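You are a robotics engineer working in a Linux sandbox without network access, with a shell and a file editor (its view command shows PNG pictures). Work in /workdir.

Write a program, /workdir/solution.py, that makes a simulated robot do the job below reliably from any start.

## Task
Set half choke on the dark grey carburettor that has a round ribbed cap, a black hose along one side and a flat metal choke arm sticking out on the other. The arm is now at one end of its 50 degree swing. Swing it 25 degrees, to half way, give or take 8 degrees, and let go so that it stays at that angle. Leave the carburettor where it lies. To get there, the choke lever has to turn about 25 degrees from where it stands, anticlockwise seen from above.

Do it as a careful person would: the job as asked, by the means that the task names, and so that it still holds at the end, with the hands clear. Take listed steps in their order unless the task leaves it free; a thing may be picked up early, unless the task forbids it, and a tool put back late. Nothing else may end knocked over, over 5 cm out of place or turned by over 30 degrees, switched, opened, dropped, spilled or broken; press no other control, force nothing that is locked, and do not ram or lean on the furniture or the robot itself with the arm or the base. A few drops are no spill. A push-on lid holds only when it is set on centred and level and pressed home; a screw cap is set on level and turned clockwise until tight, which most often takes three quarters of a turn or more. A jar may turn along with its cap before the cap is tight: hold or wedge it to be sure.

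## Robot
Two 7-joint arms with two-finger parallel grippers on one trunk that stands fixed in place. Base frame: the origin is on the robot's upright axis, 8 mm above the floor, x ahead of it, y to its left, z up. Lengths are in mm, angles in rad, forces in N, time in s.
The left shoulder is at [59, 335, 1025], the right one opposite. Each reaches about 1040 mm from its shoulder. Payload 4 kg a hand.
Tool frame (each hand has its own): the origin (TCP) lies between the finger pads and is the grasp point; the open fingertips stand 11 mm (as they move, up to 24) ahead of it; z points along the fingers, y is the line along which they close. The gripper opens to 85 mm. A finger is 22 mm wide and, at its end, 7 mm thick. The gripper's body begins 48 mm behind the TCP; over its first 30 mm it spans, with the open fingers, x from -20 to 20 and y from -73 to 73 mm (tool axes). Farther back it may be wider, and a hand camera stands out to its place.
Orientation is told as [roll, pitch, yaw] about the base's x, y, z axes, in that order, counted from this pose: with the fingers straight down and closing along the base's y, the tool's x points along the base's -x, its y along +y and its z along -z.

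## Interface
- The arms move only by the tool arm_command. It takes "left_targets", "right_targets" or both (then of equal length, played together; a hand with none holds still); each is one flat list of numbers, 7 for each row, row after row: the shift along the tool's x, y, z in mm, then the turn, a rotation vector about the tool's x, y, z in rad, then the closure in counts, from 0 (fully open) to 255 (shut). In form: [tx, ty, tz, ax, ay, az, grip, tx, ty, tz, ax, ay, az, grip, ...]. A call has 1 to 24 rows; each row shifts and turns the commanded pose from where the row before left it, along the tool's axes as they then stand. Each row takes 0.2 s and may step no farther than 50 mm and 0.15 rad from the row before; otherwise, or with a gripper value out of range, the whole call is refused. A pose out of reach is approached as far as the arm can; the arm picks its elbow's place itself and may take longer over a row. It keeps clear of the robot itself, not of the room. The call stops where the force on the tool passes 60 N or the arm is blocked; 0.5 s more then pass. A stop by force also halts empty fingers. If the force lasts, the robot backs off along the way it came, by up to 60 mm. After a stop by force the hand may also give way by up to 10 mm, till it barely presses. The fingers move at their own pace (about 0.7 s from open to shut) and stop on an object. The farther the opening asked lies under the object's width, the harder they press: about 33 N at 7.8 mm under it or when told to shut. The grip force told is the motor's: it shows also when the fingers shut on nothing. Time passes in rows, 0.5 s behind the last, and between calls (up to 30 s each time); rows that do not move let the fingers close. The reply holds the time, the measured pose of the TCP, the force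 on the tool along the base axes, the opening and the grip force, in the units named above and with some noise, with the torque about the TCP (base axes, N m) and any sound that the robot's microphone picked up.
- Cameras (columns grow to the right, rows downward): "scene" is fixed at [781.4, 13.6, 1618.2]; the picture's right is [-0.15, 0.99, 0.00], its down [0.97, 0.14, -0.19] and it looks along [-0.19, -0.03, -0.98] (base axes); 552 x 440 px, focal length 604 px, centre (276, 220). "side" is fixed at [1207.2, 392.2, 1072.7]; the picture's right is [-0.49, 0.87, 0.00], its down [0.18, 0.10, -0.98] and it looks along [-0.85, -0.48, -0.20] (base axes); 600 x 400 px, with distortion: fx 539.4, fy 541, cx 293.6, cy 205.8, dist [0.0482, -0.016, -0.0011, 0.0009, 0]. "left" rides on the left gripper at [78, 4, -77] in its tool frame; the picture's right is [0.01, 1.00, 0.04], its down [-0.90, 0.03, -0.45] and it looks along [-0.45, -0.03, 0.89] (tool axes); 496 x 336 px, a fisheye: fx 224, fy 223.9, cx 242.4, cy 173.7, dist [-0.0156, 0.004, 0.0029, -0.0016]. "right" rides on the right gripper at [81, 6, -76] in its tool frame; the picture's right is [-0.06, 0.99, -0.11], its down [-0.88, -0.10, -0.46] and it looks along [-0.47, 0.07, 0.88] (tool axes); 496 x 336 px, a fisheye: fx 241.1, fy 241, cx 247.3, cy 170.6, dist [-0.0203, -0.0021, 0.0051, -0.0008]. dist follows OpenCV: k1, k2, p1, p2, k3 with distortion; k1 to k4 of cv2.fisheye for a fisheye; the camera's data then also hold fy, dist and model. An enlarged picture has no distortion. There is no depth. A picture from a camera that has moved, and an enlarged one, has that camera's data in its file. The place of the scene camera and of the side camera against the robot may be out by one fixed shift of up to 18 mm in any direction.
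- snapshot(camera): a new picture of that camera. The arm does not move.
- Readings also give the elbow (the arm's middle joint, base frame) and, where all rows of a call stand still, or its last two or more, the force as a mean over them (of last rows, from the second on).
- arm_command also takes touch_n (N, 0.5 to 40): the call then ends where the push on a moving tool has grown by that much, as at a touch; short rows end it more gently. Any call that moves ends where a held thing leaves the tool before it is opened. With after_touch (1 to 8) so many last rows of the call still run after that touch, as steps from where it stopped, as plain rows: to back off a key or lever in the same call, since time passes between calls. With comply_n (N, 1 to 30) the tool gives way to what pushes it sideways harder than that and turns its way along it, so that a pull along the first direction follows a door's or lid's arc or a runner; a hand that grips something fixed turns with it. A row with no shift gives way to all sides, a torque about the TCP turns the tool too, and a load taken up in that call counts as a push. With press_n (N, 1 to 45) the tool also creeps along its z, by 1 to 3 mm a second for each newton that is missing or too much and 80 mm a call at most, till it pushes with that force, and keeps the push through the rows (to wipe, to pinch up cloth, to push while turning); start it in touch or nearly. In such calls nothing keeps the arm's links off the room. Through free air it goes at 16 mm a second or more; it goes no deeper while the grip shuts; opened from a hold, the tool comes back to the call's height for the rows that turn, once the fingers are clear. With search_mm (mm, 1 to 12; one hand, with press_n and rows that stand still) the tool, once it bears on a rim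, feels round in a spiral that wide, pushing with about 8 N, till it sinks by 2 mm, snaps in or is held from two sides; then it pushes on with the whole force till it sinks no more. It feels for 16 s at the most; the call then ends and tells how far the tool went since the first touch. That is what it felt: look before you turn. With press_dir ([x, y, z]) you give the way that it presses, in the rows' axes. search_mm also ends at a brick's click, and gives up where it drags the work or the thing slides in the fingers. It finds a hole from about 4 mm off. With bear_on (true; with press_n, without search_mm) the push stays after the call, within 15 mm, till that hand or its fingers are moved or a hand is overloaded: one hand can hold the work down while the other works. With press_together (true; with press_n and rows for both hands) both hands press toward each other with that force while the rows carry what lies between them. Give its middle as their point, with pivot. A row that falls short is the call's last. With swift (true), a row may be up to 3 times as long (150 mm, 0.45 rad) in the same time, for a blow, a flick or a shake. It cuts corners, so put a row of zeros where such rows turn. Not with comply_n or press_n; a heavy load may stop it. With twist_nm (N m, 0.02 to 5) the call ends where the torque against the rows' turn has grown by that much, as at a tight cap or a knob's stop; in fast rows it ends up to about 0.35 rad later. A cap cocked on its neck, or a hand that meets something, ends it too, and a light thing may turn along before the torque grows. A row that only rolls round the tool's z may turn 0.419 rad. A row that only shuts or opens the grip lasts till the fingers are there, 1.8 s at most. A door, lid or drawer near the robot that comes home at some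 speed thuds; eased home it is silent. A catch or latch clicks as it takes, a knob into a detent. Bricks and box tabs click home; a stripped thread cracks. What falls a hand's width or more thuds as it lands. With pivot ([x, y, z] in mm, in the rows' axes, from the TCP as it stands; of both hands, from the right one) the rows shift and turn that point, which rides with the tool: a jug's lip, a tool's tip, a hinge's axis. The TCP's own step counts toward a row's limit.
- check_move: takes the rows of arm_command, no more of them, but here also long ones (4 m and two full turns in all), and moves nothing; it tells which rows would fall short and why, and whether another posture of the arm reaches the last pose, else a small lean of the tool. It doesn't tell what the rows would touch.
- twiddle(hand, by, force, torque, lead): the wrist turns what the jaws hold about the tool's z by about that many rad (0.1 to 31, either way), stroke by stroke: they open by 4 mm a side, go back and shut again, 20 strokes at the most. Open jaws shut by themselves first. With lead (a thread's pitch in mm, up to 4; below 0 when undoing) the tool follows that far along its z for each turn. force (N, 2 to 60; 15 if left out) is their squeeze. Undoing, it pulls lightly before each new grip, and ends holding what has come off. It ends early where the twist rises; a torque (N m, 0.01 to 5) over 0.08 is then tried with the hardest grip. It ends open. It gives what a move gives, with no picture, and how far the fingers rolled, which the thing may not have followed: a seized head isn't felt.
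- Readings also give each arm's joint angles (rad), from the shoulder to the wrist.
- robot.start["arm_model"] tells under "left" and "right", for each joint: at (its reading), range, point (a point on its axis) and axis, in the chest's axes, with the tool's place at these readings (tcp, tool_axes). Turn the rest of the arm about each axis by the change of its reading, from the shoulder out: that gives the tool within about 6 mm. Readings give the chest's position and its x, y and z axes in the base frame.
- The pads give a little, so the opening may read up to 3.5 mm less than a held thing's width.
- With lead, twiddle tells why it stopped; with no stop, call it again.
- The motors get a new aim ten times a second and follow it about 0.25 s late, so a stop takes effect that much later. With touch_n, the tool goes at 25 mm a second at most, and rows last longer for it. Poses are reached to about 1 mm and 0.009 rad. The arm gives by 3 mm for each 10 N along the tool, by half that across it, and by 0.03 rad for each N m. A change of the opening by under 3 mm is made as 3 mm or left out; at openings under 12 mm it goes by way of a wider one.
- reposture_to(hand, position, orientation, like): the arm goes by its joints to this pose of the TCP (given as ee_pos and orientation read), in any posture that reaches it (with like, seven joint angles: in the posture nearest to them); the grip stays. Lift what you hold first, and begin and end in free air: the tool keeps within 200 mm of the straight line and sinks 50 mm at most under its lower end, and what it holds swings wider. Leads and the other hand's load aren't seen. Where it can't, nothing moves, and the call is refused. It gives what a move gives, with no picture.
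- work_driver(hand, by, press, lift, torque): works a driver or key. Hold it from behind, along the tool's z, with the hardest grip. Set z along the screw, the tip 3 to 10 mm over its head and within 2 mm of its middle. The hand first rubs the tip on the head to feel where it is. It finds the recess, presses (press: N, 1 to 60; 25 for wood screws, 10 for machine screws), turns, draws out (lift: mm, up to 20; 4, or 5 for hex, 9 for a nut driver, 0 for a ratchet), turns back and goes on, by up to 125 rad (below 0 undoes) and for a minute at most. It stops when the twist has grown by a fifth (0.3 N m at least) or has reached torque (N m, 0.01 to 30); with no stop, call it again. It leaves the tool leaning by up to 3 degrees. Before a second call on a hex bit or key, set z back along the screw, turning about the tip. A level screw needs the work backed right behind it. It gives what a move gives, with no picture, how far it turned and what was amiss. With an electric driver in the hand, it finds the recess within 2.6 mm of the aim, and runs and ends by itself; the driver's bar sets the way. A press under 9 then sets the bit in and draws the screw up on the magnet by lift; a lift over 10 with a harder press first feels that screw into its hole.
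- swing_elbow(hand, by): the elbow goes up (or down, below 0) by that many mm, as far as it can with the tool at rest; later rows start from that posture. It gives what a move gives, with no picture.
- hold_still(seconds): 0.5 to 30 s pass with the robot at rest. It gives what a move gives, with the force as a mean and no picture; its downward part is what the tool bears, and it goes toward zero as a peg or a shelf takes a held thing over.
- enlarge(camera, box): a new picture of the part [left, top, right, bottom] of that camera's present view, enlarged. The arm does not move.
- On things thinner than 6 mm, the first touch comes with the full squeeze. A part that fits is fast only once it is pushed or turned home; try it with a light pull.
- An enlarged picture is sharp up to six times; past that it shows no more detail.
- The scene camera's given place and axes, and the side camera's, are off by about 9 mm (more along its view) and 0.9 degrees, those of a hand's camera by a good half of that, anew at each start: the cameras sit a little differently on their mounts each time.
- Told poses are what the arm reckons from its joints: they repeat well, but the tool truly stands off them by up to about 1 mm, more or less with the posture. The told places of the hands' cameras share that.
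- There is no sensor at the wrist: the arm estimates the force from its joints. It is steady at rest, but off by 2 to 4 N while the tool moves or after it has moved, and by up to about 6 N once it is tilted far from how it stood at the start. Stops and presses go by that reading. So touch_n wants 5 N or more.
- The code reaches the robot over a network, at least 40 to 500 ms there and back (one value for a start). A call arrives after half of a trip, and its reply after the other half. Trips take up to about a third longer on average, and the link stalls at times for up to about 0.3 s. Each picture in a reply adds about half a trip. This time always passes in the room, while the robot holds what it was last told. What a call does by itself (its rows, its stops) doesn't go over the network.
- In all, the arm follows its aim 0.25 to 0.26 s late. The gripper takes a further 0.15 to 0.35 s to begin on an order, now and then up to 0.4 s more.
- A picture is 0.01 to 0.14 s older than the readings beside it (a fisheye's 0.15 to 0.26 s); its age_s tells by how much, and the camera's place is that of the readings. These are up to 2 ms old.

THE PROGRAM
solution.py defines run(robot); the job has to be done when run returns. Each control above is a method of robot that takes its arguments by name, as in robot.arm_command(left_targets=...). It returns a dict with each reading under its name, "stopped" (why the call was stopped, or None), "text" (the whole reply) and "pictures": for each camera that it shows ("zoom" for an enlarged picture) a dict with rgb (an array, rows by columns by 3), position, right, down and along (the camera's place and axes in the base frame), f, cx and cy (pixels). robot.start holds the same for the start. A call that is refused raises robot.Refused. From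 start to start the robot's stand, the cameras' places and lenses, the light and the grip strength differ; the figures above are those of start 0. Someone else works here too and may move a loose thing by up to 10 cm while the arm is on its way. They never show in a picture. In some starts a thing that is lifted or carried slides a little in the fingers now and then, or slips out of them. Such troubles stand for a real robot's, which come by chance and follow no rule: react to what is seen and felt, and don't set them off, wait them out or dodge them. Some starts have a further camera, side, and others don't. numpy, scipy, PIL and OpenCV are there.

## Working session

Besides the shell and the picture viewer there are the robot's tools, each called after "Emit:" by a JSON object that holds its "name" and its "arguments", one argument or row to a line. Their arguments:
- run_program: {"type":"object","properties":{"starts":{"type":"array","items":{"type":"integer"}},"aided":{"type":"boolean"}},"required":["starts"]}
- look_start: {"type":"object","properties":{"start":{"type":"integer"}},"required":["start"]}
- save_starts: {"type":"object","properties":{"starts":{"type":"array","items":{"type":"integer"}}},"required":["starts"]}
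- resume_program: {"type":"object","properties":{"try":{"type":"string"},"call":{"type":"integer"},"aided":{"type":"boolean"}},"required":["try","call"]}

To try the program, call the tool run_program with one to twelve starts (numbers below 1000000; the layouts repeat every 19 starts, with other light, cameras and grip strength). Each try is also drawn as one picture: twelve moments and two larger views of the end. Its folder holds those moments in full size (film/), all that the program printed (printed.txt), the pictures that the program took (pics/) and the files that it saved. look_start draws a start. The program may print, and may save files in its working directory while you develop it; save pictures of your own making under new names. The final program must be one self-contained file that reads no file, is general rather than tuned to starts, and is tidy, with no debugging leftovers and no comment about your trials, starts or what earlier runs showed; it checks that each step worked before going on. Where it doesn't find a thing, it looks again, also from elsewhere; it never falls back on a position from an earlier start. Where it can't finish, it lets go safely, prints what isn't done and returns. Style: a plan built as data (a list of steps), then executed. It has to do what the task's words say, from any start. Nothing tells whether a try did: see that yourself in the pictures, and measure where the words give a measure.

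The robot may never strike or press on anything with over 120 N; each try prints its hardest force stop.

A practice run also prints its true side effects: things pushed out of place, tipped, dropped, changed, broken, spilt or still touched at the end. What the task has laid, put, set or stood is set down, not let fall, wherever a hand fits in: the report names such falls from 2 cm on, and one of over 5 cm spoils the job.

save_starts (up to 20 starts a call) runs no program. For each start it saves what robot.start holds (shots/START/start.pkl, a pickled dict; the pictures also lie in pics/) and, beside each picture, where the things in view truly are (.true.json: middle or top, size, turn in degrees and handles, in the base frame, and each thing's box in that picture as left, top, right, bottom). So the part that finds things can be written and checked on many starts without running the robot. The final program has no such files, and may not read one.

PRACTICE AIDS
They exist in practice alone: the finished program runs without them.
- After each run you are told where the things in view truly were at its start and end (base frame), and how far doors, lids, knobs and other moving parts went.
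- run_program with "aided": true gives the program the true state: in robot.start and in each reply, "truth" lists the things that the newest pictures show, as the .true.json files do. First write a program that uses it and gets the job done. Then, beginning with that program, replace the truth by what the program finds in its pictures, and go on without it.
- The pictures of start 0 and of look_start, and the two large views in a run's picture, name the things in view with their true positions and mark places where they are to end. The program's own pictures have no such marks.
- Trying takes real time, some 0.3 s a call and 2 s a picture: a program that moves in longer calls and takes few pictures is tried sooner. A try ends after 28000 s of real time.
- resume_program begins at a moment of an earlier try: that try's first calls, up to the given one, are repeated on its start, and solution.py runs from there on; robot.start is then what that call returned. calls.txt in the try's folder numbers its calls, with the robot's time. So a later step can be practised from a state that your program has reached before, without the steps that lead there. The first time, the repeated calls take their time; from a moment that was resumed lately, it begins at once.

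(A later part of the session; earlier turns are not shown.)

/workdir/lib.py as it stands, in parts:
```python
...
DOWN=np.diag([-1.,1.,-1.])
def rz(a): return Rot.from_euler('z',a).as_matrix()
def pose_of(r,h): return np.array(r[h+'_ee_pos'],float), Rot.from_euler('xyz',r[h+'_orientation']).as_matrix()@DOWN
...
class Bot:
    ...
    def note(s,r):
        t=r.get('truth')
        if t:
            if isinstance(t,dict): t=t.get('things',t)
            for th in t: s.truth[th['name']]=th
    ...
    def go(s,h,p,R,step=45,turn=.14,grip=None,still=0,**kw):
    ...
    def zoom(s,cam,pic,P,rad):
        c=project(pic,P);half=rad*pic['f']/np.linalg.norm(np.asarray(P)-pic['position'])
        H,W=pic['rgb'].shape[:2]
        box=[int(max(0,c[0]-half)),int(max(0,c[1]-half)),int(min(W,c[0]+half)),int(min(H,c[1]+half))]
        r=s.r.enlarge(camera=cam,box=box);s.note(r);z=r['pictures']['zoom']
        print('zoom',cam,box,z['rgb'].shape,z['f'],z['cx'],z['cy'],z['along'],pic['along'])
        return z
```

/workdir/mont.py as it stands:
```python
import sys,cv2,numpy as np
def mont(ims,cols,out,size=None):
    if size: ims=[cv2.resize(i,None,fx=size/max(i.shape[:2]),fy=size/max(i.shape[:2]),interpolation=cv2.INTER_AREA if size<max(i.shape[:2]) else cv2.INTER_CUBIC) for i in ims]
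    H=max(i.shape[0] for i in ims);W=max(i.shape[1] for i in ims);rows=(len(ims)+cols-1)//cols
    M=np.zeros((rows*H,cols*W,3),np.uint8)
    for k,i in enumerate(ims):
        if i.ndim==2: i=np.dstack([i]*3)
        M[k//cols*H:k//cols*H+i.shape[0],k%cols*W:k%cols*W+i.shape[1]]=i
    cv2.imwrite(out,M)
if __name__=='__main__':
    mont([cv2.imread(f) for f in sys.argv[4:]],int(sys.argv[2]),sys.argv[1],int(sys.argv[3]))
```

Emit:
{"name": "run_program", "arguments": {
  "starts": [0,1,2,10],
  "aided": true
}}

```text
start 0: the program crashed; ended at 3 s after 1 calls; force stops 0; side effects: none; picture: runs/003_start0/film.png
truly, at the start (base frame, mm): choke lever middle [809.0, -1.0, 830.0], turned to 0.0 degrees (shut 0.0, open 50.0); ribbed carburettor cap middle [777.0, -40.0, 804.0], turned -86.0 degrees; idle screw middle [804.0, -66.0, 812.0], turned to 0.0 degrees (shut 0.0, open 720.0); choke plate middle [840.0, -38.0, 829.0], turned to 0.0 degrees (shut 0.0, open 85.0); slide in the throat middle [830.0, -38.0, 804.0], slid to 0.0 (shut 0.0, open 1.0); lever-choke carburettor middle [833.0, -34.0, 808.0], turned -86.0 degrees; wire brush middle [893.0, 317.0, 792.0], turned -66.0 degrees
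truly, at the end (base frame, mm): choke lever middle [809.0, -1.0, 830.0], turned to 0.0 degrees (shut 0.0, open 50.0); ribbed carburettor cap middle [777.0, -40.0, 804.0], turned -86.0 degrees; choke plate middle [840.0, -38.0, 829.0], turned to 0.0 degrees (shut 0.0, open 85.0); idle screw middle [804.0, -66.0, 812.0], turned to 0.0 degrees (shut 0.0, open 720.0); slide in the throat middle [830.0, -38.0, 804.0], slid to 0.0 (shut 0.0, open 1.0); lever-choke carburettor middle [833.0, -34.0, 808.0], turned -86.0 degrees; wire brush middle [893.0, 317.0, 792.0], turned -66.0 degrees; paper offcut middle [1084.0, -91.0, 796.0], its own corners [[1043.0, -45.0, 789.0], [1082.0, -138.0, 773.0], [1104.0, -125.0, 792.0], [1107.0, -49.0, 830.0]], 100% lying open; white wrapping paper middle [1127.0, 36.0, 792.0], its own corners [[1054.0, 98.0, 773.0], [1042.0, -30.0, 779.0], [1180.0, -42.0, 814.0], [1197.0, 118.0, 779.0]], 100% lying open
truly, parts that move: choke lever turns from 0 (shut) to 50 (open) degrees: 0 at the start, 0 to 0 on the way, 0 at the end; idle screw turns from 0 (shut) to 720 (open) degrees: 0 at the start, 0 to 0 on the way, 0 at the end; choke plate turns from 0 (shut) to 85 (open) degrees: 0 at the start, 0 to 0 on the way, 0 at the end; slide in the throat slides from 0 (shut) to 1 (open) mm: 0 at the start, 0 to 0 on the way, 0 at the end
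time_s: 3.1
left_ee_pos: [713.5, 69.6, 932.7]
left_orientation: [-0.004, -0.003, 0.004]
left_contact_force: [1.4, -2.3, 0.7]
left_ft_torque: [0.55, 0.19, -0.09]
left_width: 0.0
left_grip_force: 26.5
left_joint angles: [0.368, 1.262, -0.548, 0.047, 0.538, 1.834, 2.745]
left_elbow: [435.1, 192.2, 1156.4]
left hand out of reach, approached as far as the arm can: row 7 (row 7: joint 4 at its end (1 is at the shoulder); short by 29.0 mm and 0.0 rad)
right_ee_pos: [509.9, -187.8, 982.0]
right_orientation: [0.0, 0.0, -0.002]
right_contact_force: [-0.3, -1.0, -1.5]
right_ft_torque: [0.05, -0.05, 0.01]
right_width: 85.3
right_grip_force: 0.0
right_joint angles: [-0.188, 0.569, -0.812, 1.484, 0.422, 1.271, 2.471]
right_elbow: [277.0, -379.0, 1382.0]
left joints allow a turn about the tool's z of: [0.175, -5.76]
chest position: [0.1, 0.0, 1024.8]
chest axes: [[1.0, 0.0, 0.0], [0.0, 1.0, 0.0], [0.0, 0.0, 1.0]]
Traceback (most recent call last):
  File "solution.py", line 63, in run
    b.go('left',C+[0,30,90],DOWN,grip=255)
    ~~~~^^^^^^^^^^^^^^^^^^^^^^^^^^^^^^^^^^
  File "solution.py", line 45, in go
    if not r['stopped'] and (np.linalg.norm(pp-p)>8 or np.linalg.norm(Rot.from_matrix(RR.T@R).as_rotvec())>.06) and 'press_n' not in kw: print(r['text']);raise RuntimeError('short')
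                                                                                                                                                          ^^^^^^^^^^^^^^^^^^^^^^^^^^^
RuntimeError: short

start 1: the program crashed; ended at 2 s after 1 calls; force stops 0; side effects: none; picture: runs/003_start1/film.png
truly, at the start (base frame, mm): choke lever middle [808.0, -89.0, 846.0], turned to 0.0 degrees (shut 0.0, open 50.0); ribbed carburettor cap middle [771.0, -123.0, 820.0], turned -94.0 degrees; idle screw middle [793.0, -153.0, 828.0], turned to 0.0 degrees (shut 0.0, open 720.0); choke plate middle [833.0, -130.0, 845.0], turned to 0.0 degrees (shut 0.0, open 85.0); slide in the throat middle [823.0, -128.0, 820.0], slid to 0.0 (shut 0.0, open 1.0); lever-choke carburettor middle [827.0, -125.0, 824.0], turned -94.0 degrees; wire brush middle [887.0, 261.0, 809.0], turned -110.0 degrees
truly, at the end (base frame, mm): choke lever middle [808.0, -89.0, 846.0], turned to 0.0 degrees (shut 0.0, open 50.0); ribbed carburettor cap middle [771.0, -123.0, 820.0], turned -94.0 degrees; choke plate middle [833.0, -130.0, 845.0], turned to 0.0 degrees (shut 0.0, open 85.0); idle screw middle [793.0, -153.0, 828.0], turned to 0.0 degrees (shut 0.0, open 720.0); slide in the throat middle [823.0, -128.0, 820.0], slid to 0.0 (shut 0.0, open 1.0); lever-choke carburettor middle [827.0, -125.0, 824.0], turned -94.0 degrees; wire brush middle [887.0, 261.0, 809.0], turned -110.0 degrees
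truly, parts that move: choke lever turns from 0 (shut) to 50 (open) degrees: 0 at the start, 0 to 0 on the way, 0 at the end; idle screw turns from 0 (shut) to 720 (open) degrees: 0 at the start, 0 to 0 on the way, 0 at the end; choke plate turns from 0 (shut) to 85 (open) degrees: 0 at the start, 0 to 0 on the way, 0 at the end; slide in the throat slides from 0 (shut) to 1 (open) mm: 0 at the start, 0 to 0 on the way, 0 at the end
time_s: 2.3
left_ee_pos: [676.8, 18.6, 969.1]
left_orientation: [-0.002, -0.003, 0.0]
left_contact_force: [-0.7, 1.3, 0.1]
left_ft_torque: [-0.32, 0.26, -0.03]
left_width: 0.0
left_grip_force: 26.4
left_joint angles: [0.464, 1.22, -0.503, 0.019, 0.499, 1.902, 2.669]
left_elbow: [415.0, 158.8, 1171.9]
left hand out of reach, approached as far as the arm can: row 5 (row 5: joint 4 at its end (1 is at the shoulder); short by 26.0 mm and 0.0 rad)
right_ee_pos: [492.4, -228.1, 995.8]
right_orientation: [0.001, 0.002, 0.0]
right_contact_force: [0.2, -0.1, 0.3]
right_ft_torque: [0.0, 0.04, 0.17]
right_width: 85.3
right_grip_force: 0.0
right_joint angles: [-0.302, 0.489, -0.813, 1.548, 0.365, 1.264, 2.578]
right_elbow: [243.0, -395.0, 1397.9]
left joints allow a turn about the tool's z of: [0.349, -5.585]
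chest position: [-0.2, -0.1, 1024.8]
chest axes: [[1.0, 0.0, 0.0], [0.0, 1.0, 0.0], [0.0, 0.0, 1.0]]
Traceback (most recent call last):
  File "solution.py", line 63, in run
    b.go('left',C+[0,30,90],DOWN,grip=255)
    ~~~~^^^^^^^^^^^^^^^^^^^^^^^^^^^^^^^^^^
  File "solution.py", line 45, in go
    if not r['stopped'] and (np.linalg.norm(pp-p)>8 or np.linalg.norm(Rot.from_matrix(RR.T@R).as_rotvec())>.06) and 'press_n' not in kw: print(r['text']);raise RuntimeError('short')
                                                                                                                                                          ^^^^^^^^^^^^^^^^^^^^^^^^^^^
RuntimeError: short

start 2: the program crashed; ended at 3 s after 1 calls; force stops 0; side effects: none; picture: runs/003_start2/film.png
truly, at the start (base frame, mm): choke lever middle [807.0, 62.0, 833.0], turned to 0.0 degrees (shut 0.0, open 50.0); ribbed carburettor cap middle [777.0, 22.0, 808.0], turned -83.0 degrees; idle screw middle [804.0, -3.0, 816.0], turned to 0.0 degrees (shut 0.0, open 720.0); wire brush middle [844.0, 366.0, 796.0], turned -40.0 degrees; choke plate middle [839.0, 27.0, 833.0], turned to 0.0 degrees (shut 0.0, open 85.0); slide in the throat middle [829.0, 27.0, 808.0], slid to 0.0 (shut 0.0, open 1.0); lever-choke carburettor middle [832.0, 31.0, 812.0], turned -83.0 degrees
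truly, at the end (base frame, mm): choke lever middle [807.0, 62.0, 833.0], turned to 0.0 degrees (shut 0.0, open 50.0); ribbed carburettor cap middle [777.0, 22.0, 808.0], turned -83.0 degrees; choke plate middle [839.0, 27.0, 833.0], turned to 0.0 degrees (shut 0.0, open 85.0); slide in the throat middle [829.0, 27.0, 808.0], slid to 0.0 (shut 0.0, open 1.0); idle screw middle [804.0, -3.0, 816.0], turned to 0.0 degrees (shut 0.0, open 720.0); lever-choke carburettor middle [832.0, 31.0, 812.0], turned -83.0 degrees; wire brush middle [844.0, 366.0, 796.0], turned -40.0 degrees; paper offcut middle [1085.0, -16.0, 800.0], its own corners [[1043.0, 28.0, 792.0], [1085.0, -63.0, 776.0], [1107.0, -49.0, 796.0], [1106.0, 27.0, 833.0]], 100% lying open; small cleaning brush middle [964.0, 470.0, 784.0], turned -95.0 degrees; small float bowl middle [1056.0, 390.0, 788.0], turned -59.0 degrees; white wrapping paper middle [1122.0, 112.0, 796.0], its own corners [[1047.0, 172.0, 776.0], [1041.0, 43.0, 783.0], [1179.0, 37.0, 817.0], [1189.0, 197.0, 782.0]], 100% lying open
truly, parts that move: choke lever turns from 0 (shut) to 50 (open) degrees: 0 at the start, 0 to 0 on the way, 0 at the end; idle screw turns from 0 (shut) to 720 (open) degrees: 0 at the start, 0 to 0 on the way, 0 at the end; choke plate turns from 0 (shut) to 85 (open) degrees: 0 at the start, 0 to 0 on the way, 0 at the end; slide in the throat slides from 0 (shut) to 1 (open) mm: 0 at the start, 0 to 0 on the way, 0 at the end
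time_s: 3.1
left_ee_pos: [707.5, 162.0, 954.3]
left_orientation: [0.002, -0.002, -0.008]
left_contact_force: [1.2, 1.1, 0.9]
left_ft_torque: [-0.12, 0.31, 0.07]
left_width: 0.0
left_grip_force: 26.9
left_joint angles: [0.524, 1.251, 1.791, 0.56, -1.578, 1.955, -3.06]
left_elbow: [414.0, 141.1, 1151.0]
left hand out of reach, approached as far as the arm can: row 6 (row 6: joint 7 at its end (1 is at the shoulder); short by 7.0 mm and 0.0 rad)
right_ee_pos: [513.7, -177.1, 1001.2]
right_orientation: [0.0, 0.0, -0.002]
right_contact_force: [-0.3, -0.6, 0.1]
right_ft_torque: [0.19, -0.08, -0.04]
right_width: 85.3
right_grip_force: 0.2
right_joint angles: [-0.157, 0.565, -0.81, 1.417, 0.41, 1.333, 2.47]
right_elbow: [277.9, -371.9, 1382.8]
left joints allow a turn about the tool's z of: [6.109, 0.0]
chest position: [-0.1, 0.1, 1024.9]
chest axes: [[1.0, 0.0, 0.0], [0.0, 1.0, 0.0], [0.0, 0.0, 1.0]]
Traceback (most recent call last):
  File "solution.py", line 63, in run
    b.go('left',C+[0,30,90],DOWN,grip=255)
    ~~~~^^^^^^^^^^^^^^^^^^^^^^^^^^^^^^^^^^
  File "solution.py", line 45, in go
    if not r['stopped'] and (np.linalg.norm(pp-p)>8 or np.linalg.norm(Rot.from_matrix(RR.T@R).as_rotvec())>.06) and 'press_n' not in kw: print(r['text']);raise RuntimeError('short')
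                                                                                                                                                          ^^^^^^^^^^^^^^^^^^^^^^^^^^^
RuntimeError: short

start 10: the program crashed; ended at 3 s after 1 calls; force stops 0; side effects: none; picture: runs/003_start10/film.png
truly, at the start (base frame, mm): choke lever middle [764.0, -150.0, 833.0], turned to 0.0 degrees (shut 0.0, open 50.0); idle screw middle [746.0, -213.0, 816.0], turned to 0.0 degrees (shut 0.0, open 720.0); ribbed carburettor cap middle [725.0, -182.0, 808.0], turned -97.0 degrees; choke plate middle [787.0, -191.0, 833.0], turned to 0.0 degrees (shut 0.0, open 85.0); slide in the throat middle [777.0, -189.0, 808.0], slid to 0.0 (shut 0.0, open 1.0); lever-choke carburettor middle [781.0, -187.0, 812.0], turned -97.0 degrees; wire brush middle [885.0, 187.0, 796.0], turned -125.0 degrees
truly, at the end (base frame, mm): choke lever middle [764.0, -150.0, 833.0], turned to 0.0 degrees (shut 0.0, open 50.0); ribbed carburettor cap middle [725.0, -182.0, 808.0], turned -97.0 degrees; choke plate middle [787.0, -191.0, 833.0], turned to 0.0 degrees (shut 0.0, open 85.0); idle screw middle [746.0, -213.0, 816.0], turned to 0.0 degrees (shut 0.0, open 720.0); slide in the throat middle [777.0, -189.0, 808.0], slid to 0.0 (shut 0.0, open 1.0); lever-choke carburettor middle [781.0, -187.0, 812.0], turned -97.0 degrees; wire brush middle [885.0, 187.0, 796.0], turned -125.0 degrees; small cleaning brush middle [975.0, 191.0, 785.0], turned -105.0 degrees
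truly, parts that move: choke lever turns from 0 (shut) to 50 (open) degrees: 0 at the start, 0 to 0 on the way, 0 at the end; idle screw turns from 0 (shut) to 720 (open) degrees: 0 at the start, 0 to 0 on the way, 0 at the end; choke plate turns from 0 (shut) to 85 (open) degrees: 0 at the start, 0 to 0 on the way, 0 at the end; slide in the throat slides from 0 (shut) to 1 (open) mm: 0 at the start, 0 to 0 on the way, 0 at the end
time_s: 2.5
left_ee_pos: [661.2, -21.2, 953.6]
left_orientation: [-0.002, -0.004, 0.002]
left_contact_force: [-0.8, -0.3, 0.7]
left_ft_torque: [-0.07, -0.2, 0.11]
left_width: 0.0
left_grip_force: 30.9
left_joint angles: [0.524, 1.241, -0.536, 0.024, 0.534, 1.876, 2.604]
left_elbow: [407.1, 137.0, 1164.1]
left hand out of reach, approached as far as the arm can: row 6 (row 6: joint 4 at its end (1 is at the shoulder); short by 23.0 mm and 0.0 rad)
right_ee_pos: [534.2, -328.6, 986.8]
right_orientation: [0.0, -0.002, -0.002]
right_contact_force: [-1.1, 0.0, -0.6]
right_ft_torque: [-0.04, -0.17, 0.05]
right_width: 85.3
right_grip_force: 0.0
right_joint angles: [-0.679, 0.852, -1.407, 1.459, 0.838, 1.52, 2.442]
right_elbow: [296.0, -533.9, 1307.2]
left joints allow a turn about the tool's z of: [0.349, -5.585]
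chest position: [-0.1, -0.1, 1024.9]
chest axes: [[1.0, 0.0, 0.0], [0.0, 1.0, 0.0], [0.0, 0.0, 1.0]]
Traceback (most recent call last):
  File "solution.py", line 63, in run
    b.go('left',C+[0,30,90],DOWN,grip=255)
    ~~~~^^^^^^^^^^^^^^^^^^^^^^^^^^^^^^^^^^
  File "solution.py", line 45, in go
    if not r['stopped'] and (np.linalg.norm(pp-p)>8 or np.linalg.norm(Rot.from_matrix(RR.T@R).as_rotvec())>.06) and 'press_n' not in kw: print(r['text']);raise RuntimeError('short')
                                                                                                                                                          ^^^^^^^^^^^^^^^^^^^^^^^^^^^
RuntimeError: short
```

```bash
cd /workdir; cat >> lib.py <<'E'
def lean(az,tilt,roll=0):
    return rz(az)@Rot.from_euler('y',-tilt).as_matrix()@rz(np.pi)@DOWN@rz(roll)
E
cat lib.py > solution.py; cat >> solution.py <<'E'
def run(robot):
    b=Bot(robot)
    def state(z=False):
        r=robot.snapshot(camera='left');b.note(r)
        L=b.truth['choke lever'];K=b.truth['ribbed carburettor cap']
        print('   lever',L['now'],L['pivot'],L['handles'],K['centre'],K['yaw'],b.truth['choke plate']['now'])
        if z:
            b.zoom('left',r['pictures']['left'],np.array(L['pivot'])+[10,0,0],70)
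            b.zoom('side',robot.start['pictures']['side'],np.array(L['pivot'])+[10,10,0],60)
        return np.array(L['pivot']),np.radians(K['yaw']+90)
    C=np.array(b.truth['choke lever']['pivot'])
    b.go('left',[520,200,1000],rz(1.5)@DOWN)
    R=lean(np.radians(-40),np.radians(42))
    b.go('left',C+[0,50,80],R,grip=255)
    C,a=state(1)
    def at(ang,off):
        u=np.array([np.cos(ang),np.sin(ang),0]);n=np.array([-u[1],u[0],0])
        return C+u*38-n*off-R@[-11,0,14]
    a0=a+np.radians(73)
    b.go('left',at(a0,11)+[0,0,30],R)
    b.go('left',at(a0,11),R,touch_n=8)
    state(1)
    for k in (0,8,16,25):
        an=a0+np.radians(k)
        b.go('left',at(an,4),R,step=2,still=3)
        state(k==25)
    b.go('left',at(an,12),R,step=3)
    b.go('left',at(an,12)+[0,0,60],R)
    state(1)
E
```

```text
(no output)
```

Emit:
{"name": "run_program", "arguments": {
  "starts": [0,1,2],
  "aided": true
}}

```text
start 0: the program ran to its end; ended at 28 s after 25 calls; force stops 0; side effects: none; picture: runs/004_start0/film.png
truly, at the start (base frame, mm): choke lever middle [809.0, -1.0, 830.0], turned to 0.0 degrees (shut 0.0, open 50.0); ribbed carburettor cap middle [777.0, -40.0, 804.0], turned -86.0 degrees; idle screw middle [804.0, -66.0, 812.0], turned to 0.0 degrees (shut 0.0, open 720.0); choke plate middle [840.0, -38.0, 829.0], turned to 0.0 degrees (shut 0.0, open 85.0); slide in the throat middle [830.0, -38.0, 804.0], slid to 0.0 (shut 0.0, open 1.0); lever-choke carburettor middle [833.0, -34.0, 808.0], turned -86.0 degrees; wire brush middle [893.0, 317.0, 792.0], turned -66.0 degrees
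truly, at the end (base frame, mm): choke lever middle [796.0, -5.0, 830.0], turned to 18.2 degrees (shut 0.0, open 50.0); choke plate middle [839.0, -35.0, 829.0], turned to 31.0 degrees (shut 0.0, open 85.0); slide in the throat middle [829.0, -37.0, 804.0], slid to 0.0 (shut 0.0, open 1.0); lever-choke carburettor middle [832.0, -33.0, 808.0], turned -76.0 degrees; ribbed carburettor cap middle [778.0, -48.0, 804.0], turned -76.0 degrees; idle screw middle [809.0, -69.0, 812.0], turned to 0.0 degrees (shut 0.0, open 720.0); wire brush middle [893.0, 317.0, 792.0], turned -66.0 degrees; paper offcut middle [1084.0, -91.0, 796.0], its own corners [[1043.0, -45.0, 789.0], [1082.0, -138.0, 773.0], [1104.0, -125.0, 792.0], [1107.0, -49.0, 830.0]], 100% lying open; white wrapping paper middle [1127.0, 36.0, 792.0], its own corners [[1054.0, 98.0, 773.0], [1042.0, -30.0, 779.0], [1180.0, -42.0, 814.0], [1197.0, 118.0, 779.0]], 100% lying open; clutch pulley middle [1133.0, -49.0, 794.0], turned -86.0 degrees; small float bowl middle [1033.0, 305.0, 784.0], turned 1.0 degrees
truly, parts that move: choke lever turns from 0 (shut) to 50 (open) degrees: 0 at the start, 0 to 18.2 on the way, 18.2 at the end; idle screw turns from 0 (shut) to 720 (open) degrees: 0 at the start, 0 to 0 on the way, 0 at the end; choke plate turns from 0 (shut) to 85 (open) degrees: 0 at the start, 0 to 31 on the way, 31 at the end; slide in the throat slides from 0 (shut) to 1 (open) mm: 0 at the start, 0 to 0 on the way, 0 at the end
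left t 2.9 err [-0.2 -0.2  0.7] 0.003 F [1.3, -0.6, 1.0] w 85.3 0.3 []
left t 5.7 err [ 0.   0.2 -0.6] 0.005 F [-1.1, -1.1, 0.2] w 0.0 26.8 []
   lever 0.0 [805.0, -22.0, 829.0] [[813.0, 14.0, 828.0]] [777.0, -40.0, 804.0] -86.0 0.0
zoom left [202, 115, 363, 276] (496, 496, 3) 578.2 115.1 173.7 [ 0.2269 -0.1434 -0.9633] [ 0.2268 -0.1435 -0.9633]
zoom side [89, 273, 194, 379] (396, 600, 3) 2028.7 868.9 -251.0 [-0.8548 -0.4769 -0.2045] [-0.8548 -0.4769 -0.2045]
left t 8.2 err [1.1 0.1 3.2] 0.006 F [1.2, -1.3, 1.7] w 0.0 26.9 []
left t 10.2 err [-0.5 -0.1 -0.4] 0.005 F [-0.9, -1.5, 0.7] w 0.0 26.5 []
   lever 0.0 [805.0, -22.0, 829.0] [[813.0, 14.0, 828.0]] [777.0, -40.0, 804.0] -86.0 0.0
zoom left [179, 96, 420, 336] (496, 496, 3) 280.9 101.8 134.9 [ 0.2265 -0.1432 -0.9634] [ 0.2266 -0.1433 -0.9633]
zoom side [89, 273, 194, 379] (396, 600, 3) 2028.7 868.9 -251.0 [-0.8548 -0.4769 -0.2045] [-0.8548 -0.4769 -0.2045]
left t 14.0 err [0.2 0.1 0. ] 0.005 F [0.0, -1.9, 0.7] w 0.0 26.2 []
   lever 2.8 [804.0, -22.0, 829.0] [[811.0, 15.0, 828.0]] [777.0, -41.0, 804.0] -85.0 4.7
left t 16.5 err [-0.1 -0.3  0.4] 0.005 F [0.4, -3.0, 2.3] w 0.0 26.4 []
   lever 8.5 [803.0, -23.0, 829.0] [[804.0, 14.0, 828.0]] [777.0, -43.0, 804.0] -83.0 14.5
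left t 19.0 err [ 0.  -0.1  0.3] 0.004 F [0.8, -1.9, 2.8] w 0.0 26.4 []
   lever 16.2 [803.0, -23.0, 829.0] [[798.0, 14.0, 828.0]] [777.0, -44.0, 804.0] -82.0 27.5
left t 21.6 err [-0.1 -0.4  0.3] 0.005 F [0.2, -2.4, 0.8] w 0.0 27.0 []
   lever 18.1 [801.0, -26.0, 829.0] [[791.0, 11.0, 828.0]] [778.0, -48.0, 804.0] -76.0 30.8
zoom left [169, 66, 406, 303] (496, 496, 3) 326.7 135.9 218.3 [ 0.227  -0.1438 -0.9633] [ 0.2271 -0.1438 -0.9632]
zoom side [89, 271, 194, 376] (396, 600, 3) 2048.0 874.4 -245.8 [-0.8548 -0.4769 -0.2045] [-0.8548 -0.4769 -0.2045]
left t 24.5 err [-0.   0.5 -0.3] 0.005 F [0.1, -3.8, 0.2] w 0.0 26.8 []
left t 25.7 err [-0.7 -0.4 -0.7] 0.005 F [0.0, -3.0, -0.6] w 0.0 26.5 []
   lever 18.2 [801.0, -26.0, 829.0] [[791.0, 10.0, 828.0]] [778.0, -48.0, 804.0] -76.0 31.0
zoom left [200, 123, 365, 288] (496, 496, 3) 551.6 116.8 142.6 [ 0.2268 -0.1435 -0.9633] [ 0.2267 -0.1435 -0.9633]
zoom side [89, 271, 194, 376] (396, 600, 3) 2048.0 874.4 -245.8 [-0.8548 -0.4769 -0.2045] [-0.8548 -0.4769 -0.2045]

start 1: the program ran to its end; ended at 25 s after 25 calls; force stops 0; side effects: none; picture: runs/004_start1/film.png
truly, at the start (base frame, mm): choke lever middle [808.0, -89.0, 846.0], turned to 0.0 degrees (shut 0.0, open 50.0); ribbed carburettor cap middle [771.0, -123.0, 820.0], turned -94.0 degrees; idle screw middle [793.0, -153.0, 828.0], turned to 0.0 degrees (shut 0.0, open 720.0); choke plate middle [833.0, -130.0, 845.0], turned to 0.0 degrees (shut 0.0, open 85.0); slide in the throat middle [823.0, -128.0, 820.0], slid to 0.0 (shut 0.0, open 1.0); lever-choke carburettor middle [827.0, -125.0, 824.0], turned -94.0 degrees; wire brush middle [887.0, 261.0, 809.0], turned -110.0 degrees
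truly, at the end (base frame, mm): choke lever middle [795.0, -92.0, 846.0], turned to 17.9 degrees (shut 0.0, open 50.0); choke plate middle [833.0, -128.0, 845.0], turned to 30.4 degrees (shut 0.0, open 85.0); slide in the throat middle [823.0, -128.0, 820.0], slid to 0.0 (shut 0.0, open 1.0); lever-choke carburettor middle [826.0, -124.0, 824.0], turned -85.0 degrees; ribbed carburettor cap middle [771.0, -132.0, 820.0], turned -85.0 degrees; idle screw middle [798.0, -157.0, 829.0], turned to 0.0 degrees (shut 0.0, open 720.0); paper offcut middle [1067.0, -219.0, 812.0], its own corners [[1033.0, -168.0, 805.0], [1057.0, -265.0, 789.0], [1081.0, -256.0, 808.0], [1096.0, -181.0, 846.0]], 100% lying open; wire brush middle [887.0, 261.0, 809.0], turned -110.0 degrees; white wrapping paper middle [1127.0, -100.0, 808.0], its own corners [[1065.0, -28.0, 789.0], [1034.0, -152.0, 795.0], [1169.0, -184.0, 830.0], [1209.0, -30.0, 795.0]], 100% lying open; clutch pulley middle [1121.0, -185.0, 810.0], turned -94.0 degrees; small float bowl middle [1109.0, 230.0, 800.0], turned -25.0 degrees; small cleaning brush middle [1013.0, 297.0, 797.0], turned -90.0 degrees
truly, parts that move: choke lever turns from 0 (shut) to 50 (open) degrees: 0 at the start, 0 to 17.9 on the way, 17.9 at the end; idle screw turns from 0 (shut) to 720 (open) degrees: 0 at the start, 0 to 0 on the way, 0 at the end; choke plate turns from 0 (shut) to 85 (open) degrees: 0 at the start, 0 to 30.4 on the way, 30.4 at the end; slide in the throat slides from 0 (shut) to 1 (open) mm: 0 at the start, 0 to 0 on the way, 0 at the end
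left t 2.8 err [-0.4 -0.2  0.1] 0.003 F [0.0, 1.7, 0.8] w 85.3 0.0 []
left t 6.0 err [ 0.4  1.6 -0.8] 0.003 F [0.3, 0.2, -0.1] w 0.0 34.8 []
   lever 0.0 [800.0, -109.0, 845.0] [[814.0, -74.0, 844.0]] [771.0, -123.0, 820.0] -94.0 0.0
zoom left [201, 106, 355, 260] (496, 496, 3) 615.4 159.1 192.4 [ 0.1618 -0.1955 -0.9673] [ 0.1615 -0.1955 -0.9673]
zoom side [356, 278, 470, 392] (396, 600, 3) 1885.7 -67.9 -252.2 [-0.806   0.5432 -0.2353] [-0.806   0.5432 -0.2353]
left t 8.3 err [ 0.7 -0.   0.1] 0.003 F [0.9, 1.6, -0.9] w 0.0 35.4 []
left t 10.1 err [-0.2 -0.7 -0.4] 0.003 F [0.2, 1.9, 1.3] w 0.0 35.7 []
   lever 0.0 [800.0, -109.0, 845.0] [[814.0, -74.0, 844.0]] [771.0, -123.0, 820.0] -94.0 0.0
zoom left [181, 100, 407, 326] (496, 496, 3) 327.0 136.4 126.3 [ 0.1611 -0.1953 -0.9674] [ 0.1609 -0.1953 -0.9674]
zoom side [356, 278, 470, 392] (396, 600, 3) 1885.7 -67.9 -252.2 [-0.806   0.5432 -0.2353] [-0.806   0.5432 -0.2353]
left t 13.6 err [-0.3 -0.   0.8] 0.005 F [2.5, 1.5, 1.5] w 0.0 35.2 []
   lever 2.4 [800.0, -109.0, 845.0] [[813.0, -74.0, 844.0]] [771.0, -123.0, 820.0] -94.0 4.1
left t 15.6 err [-0.2 -0.4 -0.8] 0.003 F [2.7, 0.9, 1.4] w 0.0 35.8 []
   lever 7.0 [799.0, -110.0, 845.0] [[806.0, -73.0, 844.0]] [771.0, -127.0, 820.0] -90.0 11.9
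left t 17.7 err [-0.1 -0.1 -0.3] 0.005 F [3.1, 1.4, 1.9] w 0.0 35.7 []
   lever 14.1 [799.0, -111.0, 845.0] [[800.0, -74.0, 844.0]] [771.0, -128.0, 820.0] -89.0 23.9
left t 19.7 err [ 0.3 -0.4 -0.4] 0.003 F [1.0, 1.5, 0.3] w 0.0 35.6 []
   lever 17.8 [797.0, -113.0, 845.0] [[793.0, -75.0, 844.0]] [771.0, -131.0, 820.0] -85.0 30.3
zoom left [176, 66, 399, 289] (496, 496, 3) 365.9 156.8 219.5 [ 0.1622 -0.1957 -0.9671] [ 0.1622 -0.1957 -0.9671]
zoom side [351, 278, 465, 392] (396, 600, 3) 1884.3 -50.3 -252.1 [-0.806   0.5432 -0.2353] [-0.806   0.5432 -0.2353]
left t 22.4 err [-0.  -0.2  0.5] 0.003 F [0.4, 2.5, -0.9] w 0.0 35.8 []
left t 24.2 err [-0.1 -0.2  0.1] 0.003 F [0.9, 1.0, -0.6] w 0.0 35.3 []
   lever 17.9 [798.0, -113.0, 845.0] [[793.0, -75.0, 844.0]] [771.0, -132.0, 820.0] -85.0 30.4
zoom left [200, 118, 356, 274] (496, 496, 3) 596.5 159.4 148.8 [ 0.1616 -0.195  -0.9674] [ 0.1615 -0.195  -0.9675]
zoom side [352, 278, 466, 392] (396, 600, 3) 1884.3 -53.7 -252.1 [-0.806   0.5432 -0.2353] [-0.806   0.5432 -0.2353]

start 2: the program crashed; ended at 2 s after 1 calls; force stops 0; side effects: none; picture: runs/004_start2/film.png
truly, at the start (base frame, mm): choke lever middle [807.0, 62.0, 833.0], turned to 0.0 degrees (shut 0.0, open 50.0); ribbed carburettor cap middle [777.0, 22.0, 808.0], turned -83.0 degrees; idle screw middle [804.0, -3.0, 816.0], turned to 0.0 degrees (shut 0.0, open 720.0); wire brush middle [844.0, 366.0, 796.0], turned -40.0 degrees; choke plate middle [839.0, 27.0, 833.0], turned to 0.0 degrees (shut 0.0, open 85.0); slide in the throat middle [829.0, 27.0, 808.0], slid to 0.0 (shut 0.0, open 1.0); lever-choke carburettor middle [832.0, 31.0, 812.0], turned -83.0 degrees
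truly, at the end (base frame, mm): choke lever middle [807.0, 62.0, 833.0], turned to 0.0 degrees (shut 0.0, open 50.0); ribbed carburettor cap middle [777.0, 22.0, 808.0], turned -83.0 degrees; idle screw middle [804.0, -3.0, 816.0], turned to 0.0 degrees (shut 0.0, open 720.0); wire brush middle [844.0, 366.0, 796.0], turned -40.0 degrees; choke plate middle [839.0, 27.0, 833.0], turned to 0.0 degrees (shut 0.0, open 85.0); slide in the throat middle [829.0, 27.0, 808.0], slid to 0.0 (shut 0.0, open 1.0); lever-choke carburettor middle [832.0, 31.0, 812.0], turned -83.0 degrees
truly, parts that move: choke lever turns from 0 (shut) to 50 (open) degrees: 0 at the start, 0 to 0 on the way, 0 at the end; idle screw turns from 0 (shut) to 720 (open) degrees: 0 at the start, 0 to 0 on the way, 0 at the end; choke plate turns from 0 (shut) to 85 (open) degrees: 0 at the start, 0 to 0 on the way, 0 at the end; slide in the throat slides from 0 (shut) to 1 (open) mm: 0 at the start, 0 to 0 on the way, 0 at the end
time_s: 2.2
left_ee_pos: [527.4, 264.9, 1006.1]
left_orientation: [0.002, -0.004, 0.77]
left_contact_force: [0.0, 1.6, 0.5]
left_ft_torque: [-0.16, 0.04, 0.04]
left_width: 85.3
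left_grip_force: 0.1
left_joint angles: [0.815, 1.192, 2.054, 1.48, -1.19, 2.049, -3.058]
left_elbow: [340.0, 54.1, 1175.0]
left hand out of reach, approached as far as the arm can: row 6 (row 6: joint 6, 7 at its end (1 is at the shoulder); short by 4.0 mm and 0.035 rad)
right_ee_pos: [513.6, -177.5, 1001.2]
right_orientation: [0.0, 0.0, -0.002]
right_contact_force: [-0.2, -1.2, 0.2]
right_ft_torque: [0.25, -0.05, -0.07]
right_width: 85.3
right_grip_force: 0.2
right_joint angles: [-0.159, 0.565, -0.81, 1.417, 0.41, 1.333, 2.471]
right_elbow: [277.1, -372.1, 1383.0]
left joints allow a turn about the tool's z of: [6.283, 0.0]
chest position: [-0.1, 0.1, 1024.9]
chest axes: [[1.0, -0.0001, 0.0], [0.0001, 1.0, 0.0], [0.0, 0.0, 1.0]]
Traceback (most recent call last):
  File "solution.py", line 68, in run
    b.go('left',[520,200,1000],rz(1.5)@DOWN)
    ~~~~^^^^^^^^^^^^^^^^^^^^^^^^^^^^^^^^^^^^
  File "solution.py", line 45, in go
    if not r['stopped'] and (np.linalg.norm(pp-p)>8 or np.linalg.norm(Rot.from_matrix(RR.T@R).as_rotvec())>.06) and 'press_n' not in kw: print(r['text']);raise RuntimeError('short')
                                                                                                                                                          ^^^^^^^^^^^^^^^^^^^^^^^^^^^
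RuntimeError: short
```

```bash
cd /workdir; python3 mont.py my/m.png 4 480 runs/004_start0/pics/*zoom*.png; python3 - <<'E'
import pickle,numpy as np
for s in range(20):
    d=pickle.load(open(f'/workdir/shots/{s}/start.pkl','rb'))
    from lib import *
    o=[]
    for h in('left','right'):
        p,R=pose_of(d,h);c=d['pictures'][h]
        o+=[d[h+'_joint angles'],np.round(R.T@(c['position']-p)).tolist(),np.round(R.T@c['along'],2).tolist(),c['f'],c.get('model','')[:1],c['rgb'].shape[:2]]
    print(s,*o)
E
```

```text
0 [-0.216, 0.525, -0.735, 1.573, 0.372, 1.185, 2.548] [78.0, 3.0, -77.0] [-0.45, -0.03, 0.89] 224.0 f (336, 496) [-0.188, 0.569, -0.812, 1.484, 0.422, 1.271, 2.471] [80.0, 7.0, -74.0] [-0.47, 0.07, 0.88] 241.1 f (336, 496)
1 [0.017, 0.572, -0.654, 1.302, 0.342, 1.377, 2.485] [80.0, 0.0, -80.0] [-0.46, 0.04, 0.88] 217.3 f (336, 496) [-0.302, 0.489, -0.813, 1.548, 0.365, 1.264, 2.578] [83.0, 1.0, -76.0] [-0.44, -0.03, 0.9] 232.1 f (336, 496)
2 [0.496, 0.499, 0.819, 1.447, -0.367, 1.353, -2.803] [83.0, 0.0, -78.0] [-0.5, -0.01, 0.87] 211.7 f (336, 496) [-0.157, 0.565, -0.81, 1.417, 0.41, 1.333, 2.471] [84.0, 6.0, -78.0] [-0.49, 0.05, 0.87] 224.6 f (336, 496)
3 [2.358, -0.806, 1.401, 1.593, 0.798, 1.676, 2.22] [84.0, 3.0, -78.0] [-0.44, 0.01, 0.9] 214.5 f (336, 496) [0.127, 0.384, -0.565, 1.438, 0.206, 1.379, 2.442] [74.0, 6.0, -75.0] [-0.36, 0.07, 0.93] 208.3 f (336, 496)
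4 [-0.164, 0.463, -0.702, 1.391, 0.297, 1.391, 2.608] [79.0, 2.0, -79.0] [-0.51, -0.01, 0.86] 219.1 f (336, 496) [-0.34, 0.545, -1.045, 1.349, 0.466, 1.504, 2.471] [80.0, -1.0, -77.0] [-0.46, -0.06, 0.88] 217.2 f (336, 496)
5 [-0.73, 0.583, -1.34, 1.628, 0.576, 1.396, 2.466] [83.0, 2.0, -75.0] [-0.46, -0.02, 0.89] 229.9 f (336, 496) [-0.421, 0.555, -1.084, 1.464, 0.49, 1.415, 2.466] [83.0, 6.0, -74.0] [-0.43, -0.03, 0.9] 219.9 f (336, 496)
6 [0.403, 0.63, 0.826, 1.33, -0.457, 1.375, -2.731] [80.0, 1.0, -78.0] [-0.44, -0.03, 0.9] 225.8 f (336, 496) [0.169, 0.351, -0.496, 1.365, 0.164, 1.466, 2.487] [84.0, -1.0, -79.0] [-0.48, 0.04, 0.88] 214.8 f (336, 496)
7 [-0.035, 0.274, -0.6, 1.484, 0.155, 1.433, 2.571] [83.0, -4.0, -76.0] [-0.5, -0.05, 0.86] 220.6 f (336, 496) [-0.583, 0.632, -1.3, 1.553, 0.613, 1.424, 2.382] [76.0, -4.0, -76.0] [-0.38, -0.01, 0.93] 203.5 f (336, 496)
8 [0.026, 0.239, -0.468, 1.56, 0.11, 1.368, 2.639] [80.0, -4.0, -78.0] [-0.4, -0.05, 0.91] 216.3 f (336, 496) [-0.045, 0.562, -0.67, 1.4, 0.351, 1.3, 2.499] [78.0, -2.0, -79.0] [-0.46, 0.04, 0.89] 204.7 f (336, 496)
9 [-0.323, 0.382, -1.038, 1.536, 0.33, 1.412, 2.403] [77.0, -1.0, -78.0] [-0.46, 0.06, 0.89] 218.5 f (336, 496) [0.049, 0.387, -0.663, 1.445, 0.239, 1.391, 2.423] [79.0, -4.0, -74.0] [-0.4, 0.06, 0.92] 216.5 f (336, 496)
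10 [-0.066, 0.559, -0.71, 1.375, 0.363, 1.34, 2.492] [74.0, -0.0, -74.0] [-0.47, -0.03, 0.88] 204.9 f (336, 496) [-0.679, 0.852, -1.407, 1.459, 0.838, 1.52, 2.442] [81.0, -6.0, -79.0] [-0.48, -0.02, 0.88] 206.0 f (336, 496)
11 [-0.396, 0.709, -1.117, 1.45, 0.639, 1.377, 2.396] [76.0, -4.0, -78.0] [-0.46, 0.06, 0.89] 198.1 f (336, 496) [0.016, 0.581, -0.653, 1.33, 0.351, 1.344, 2.473] [84.0, 0.0, -76.0] [-0.45, 0.04, 0.89] 210.5 f (336, 496)
12 [-0.314, 0.459, -0.819, 1.497, 0.339, 1.332, 2.609] [78.0, -5.0, -77.0] [-0.45, 0.01, 0.9] 223.1 f (336, 496) [-0.351, 0.653, -0.99, 1.445, 0.552, 1.337, 2.471] [79.0, 3.0, -77.0] [-0.48, -0.03, 0.88] 216.9 f (336, 496)
13 [-0.384, 0.663, -0.866, 1.379, 0.504, 1.326, 2.646] [82.0, -0.0, -75.0] [-0.47, -0.04, 0.88] 208.6 f (336, 496) [-0.311, 0.494, -0.876, 1.47, 0.382, 1.354, 2.555] [85.0, 0.0, -80.0] [-0.39, 0.06, 0.92] 207.7 f (336, 496)
14 [-0.447, 0.572, -1.058, 1.578, 0.511, 1.295, 2.457] [76.0, 5.0, -77.0] [-0.46, 0.05, 0.89] 205.5 f (336, 496) [-0.374, 0.59, -1.082, 1.452, 0.522, 1.408, 2.421] [76.0, 1.0, -80.0] [-0.42, 0.06, 0.91] 218.6 f (336, 496)
15 [-0.115, 0.586, -0.735, 1.487, 0.407, 1.223, 2.466] [85.0, -6.0, -80.0] [-0.38, 0.06, 0.92] 210.8 f (336, 496) [-0.426, 0.524, -1.086, 1.396, 0.461, 1.491, 2.503] [82.0, 5.0, -79.0] [-0.4, 0.02, 0.92] 233.4 f (336, 496)
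16 [0.052, 0.347, -0.621, 1.398, 0.201, 1.461, 2.473] [82.0, -1.0, -81.0] [-0.47, 0.03, 0.88] 222.1 f (336, 496) [-0.145, 0.531, -0.77, 1.384, 0.368, 1.372, 2.515] [81.0, -0.0, -74.0] [-0.45, -0.05, 0.89] 213.9 f (336, 496)
17 [-0.131, 0.56, -0.764, 1.426, 0.391, 1.311, 2.485] [80.0, -7.0, -74.0] [-0.38, -0.05, 0.92] 241.9 f (336, 496) [-0.62, 0.661, -1.37, 1.564, 0.653, 1.452, 2.351] [84.0, 2.0, -78.0] [-0.46, 0.02, 0.89] 213.0 f (336, 496)
18 [-0.164, 0.503, -0.764, 1.37, 0.347, 1.401, 2.545] [83.0, -4.0, -77.0] [-0.47, 0.07, 0.88] 210.9 f (336, 496) [-0.253, 0.504, -0.799, 1.503, 0.368, 1.29, 2.553] [84.0, 6.0, -78.0] [-0.46, -0.03, 0.89] 220.2 f (336, 496)
19 [-0.201, 0.529, -0.866, 1.33, 0.398, 1.457, 2.503] [86.0, -5.0, -80.0] [-0.38, -0.02, 0.92] 229.2 f (336, 496) [-0.145, 0.548, -0.791, 1.384, 0.387, 1.367, 2.491] [82.0, 4.0, -77.0] [-0.38, 0.04, 0.92] 218.2 f (336, 496)
```

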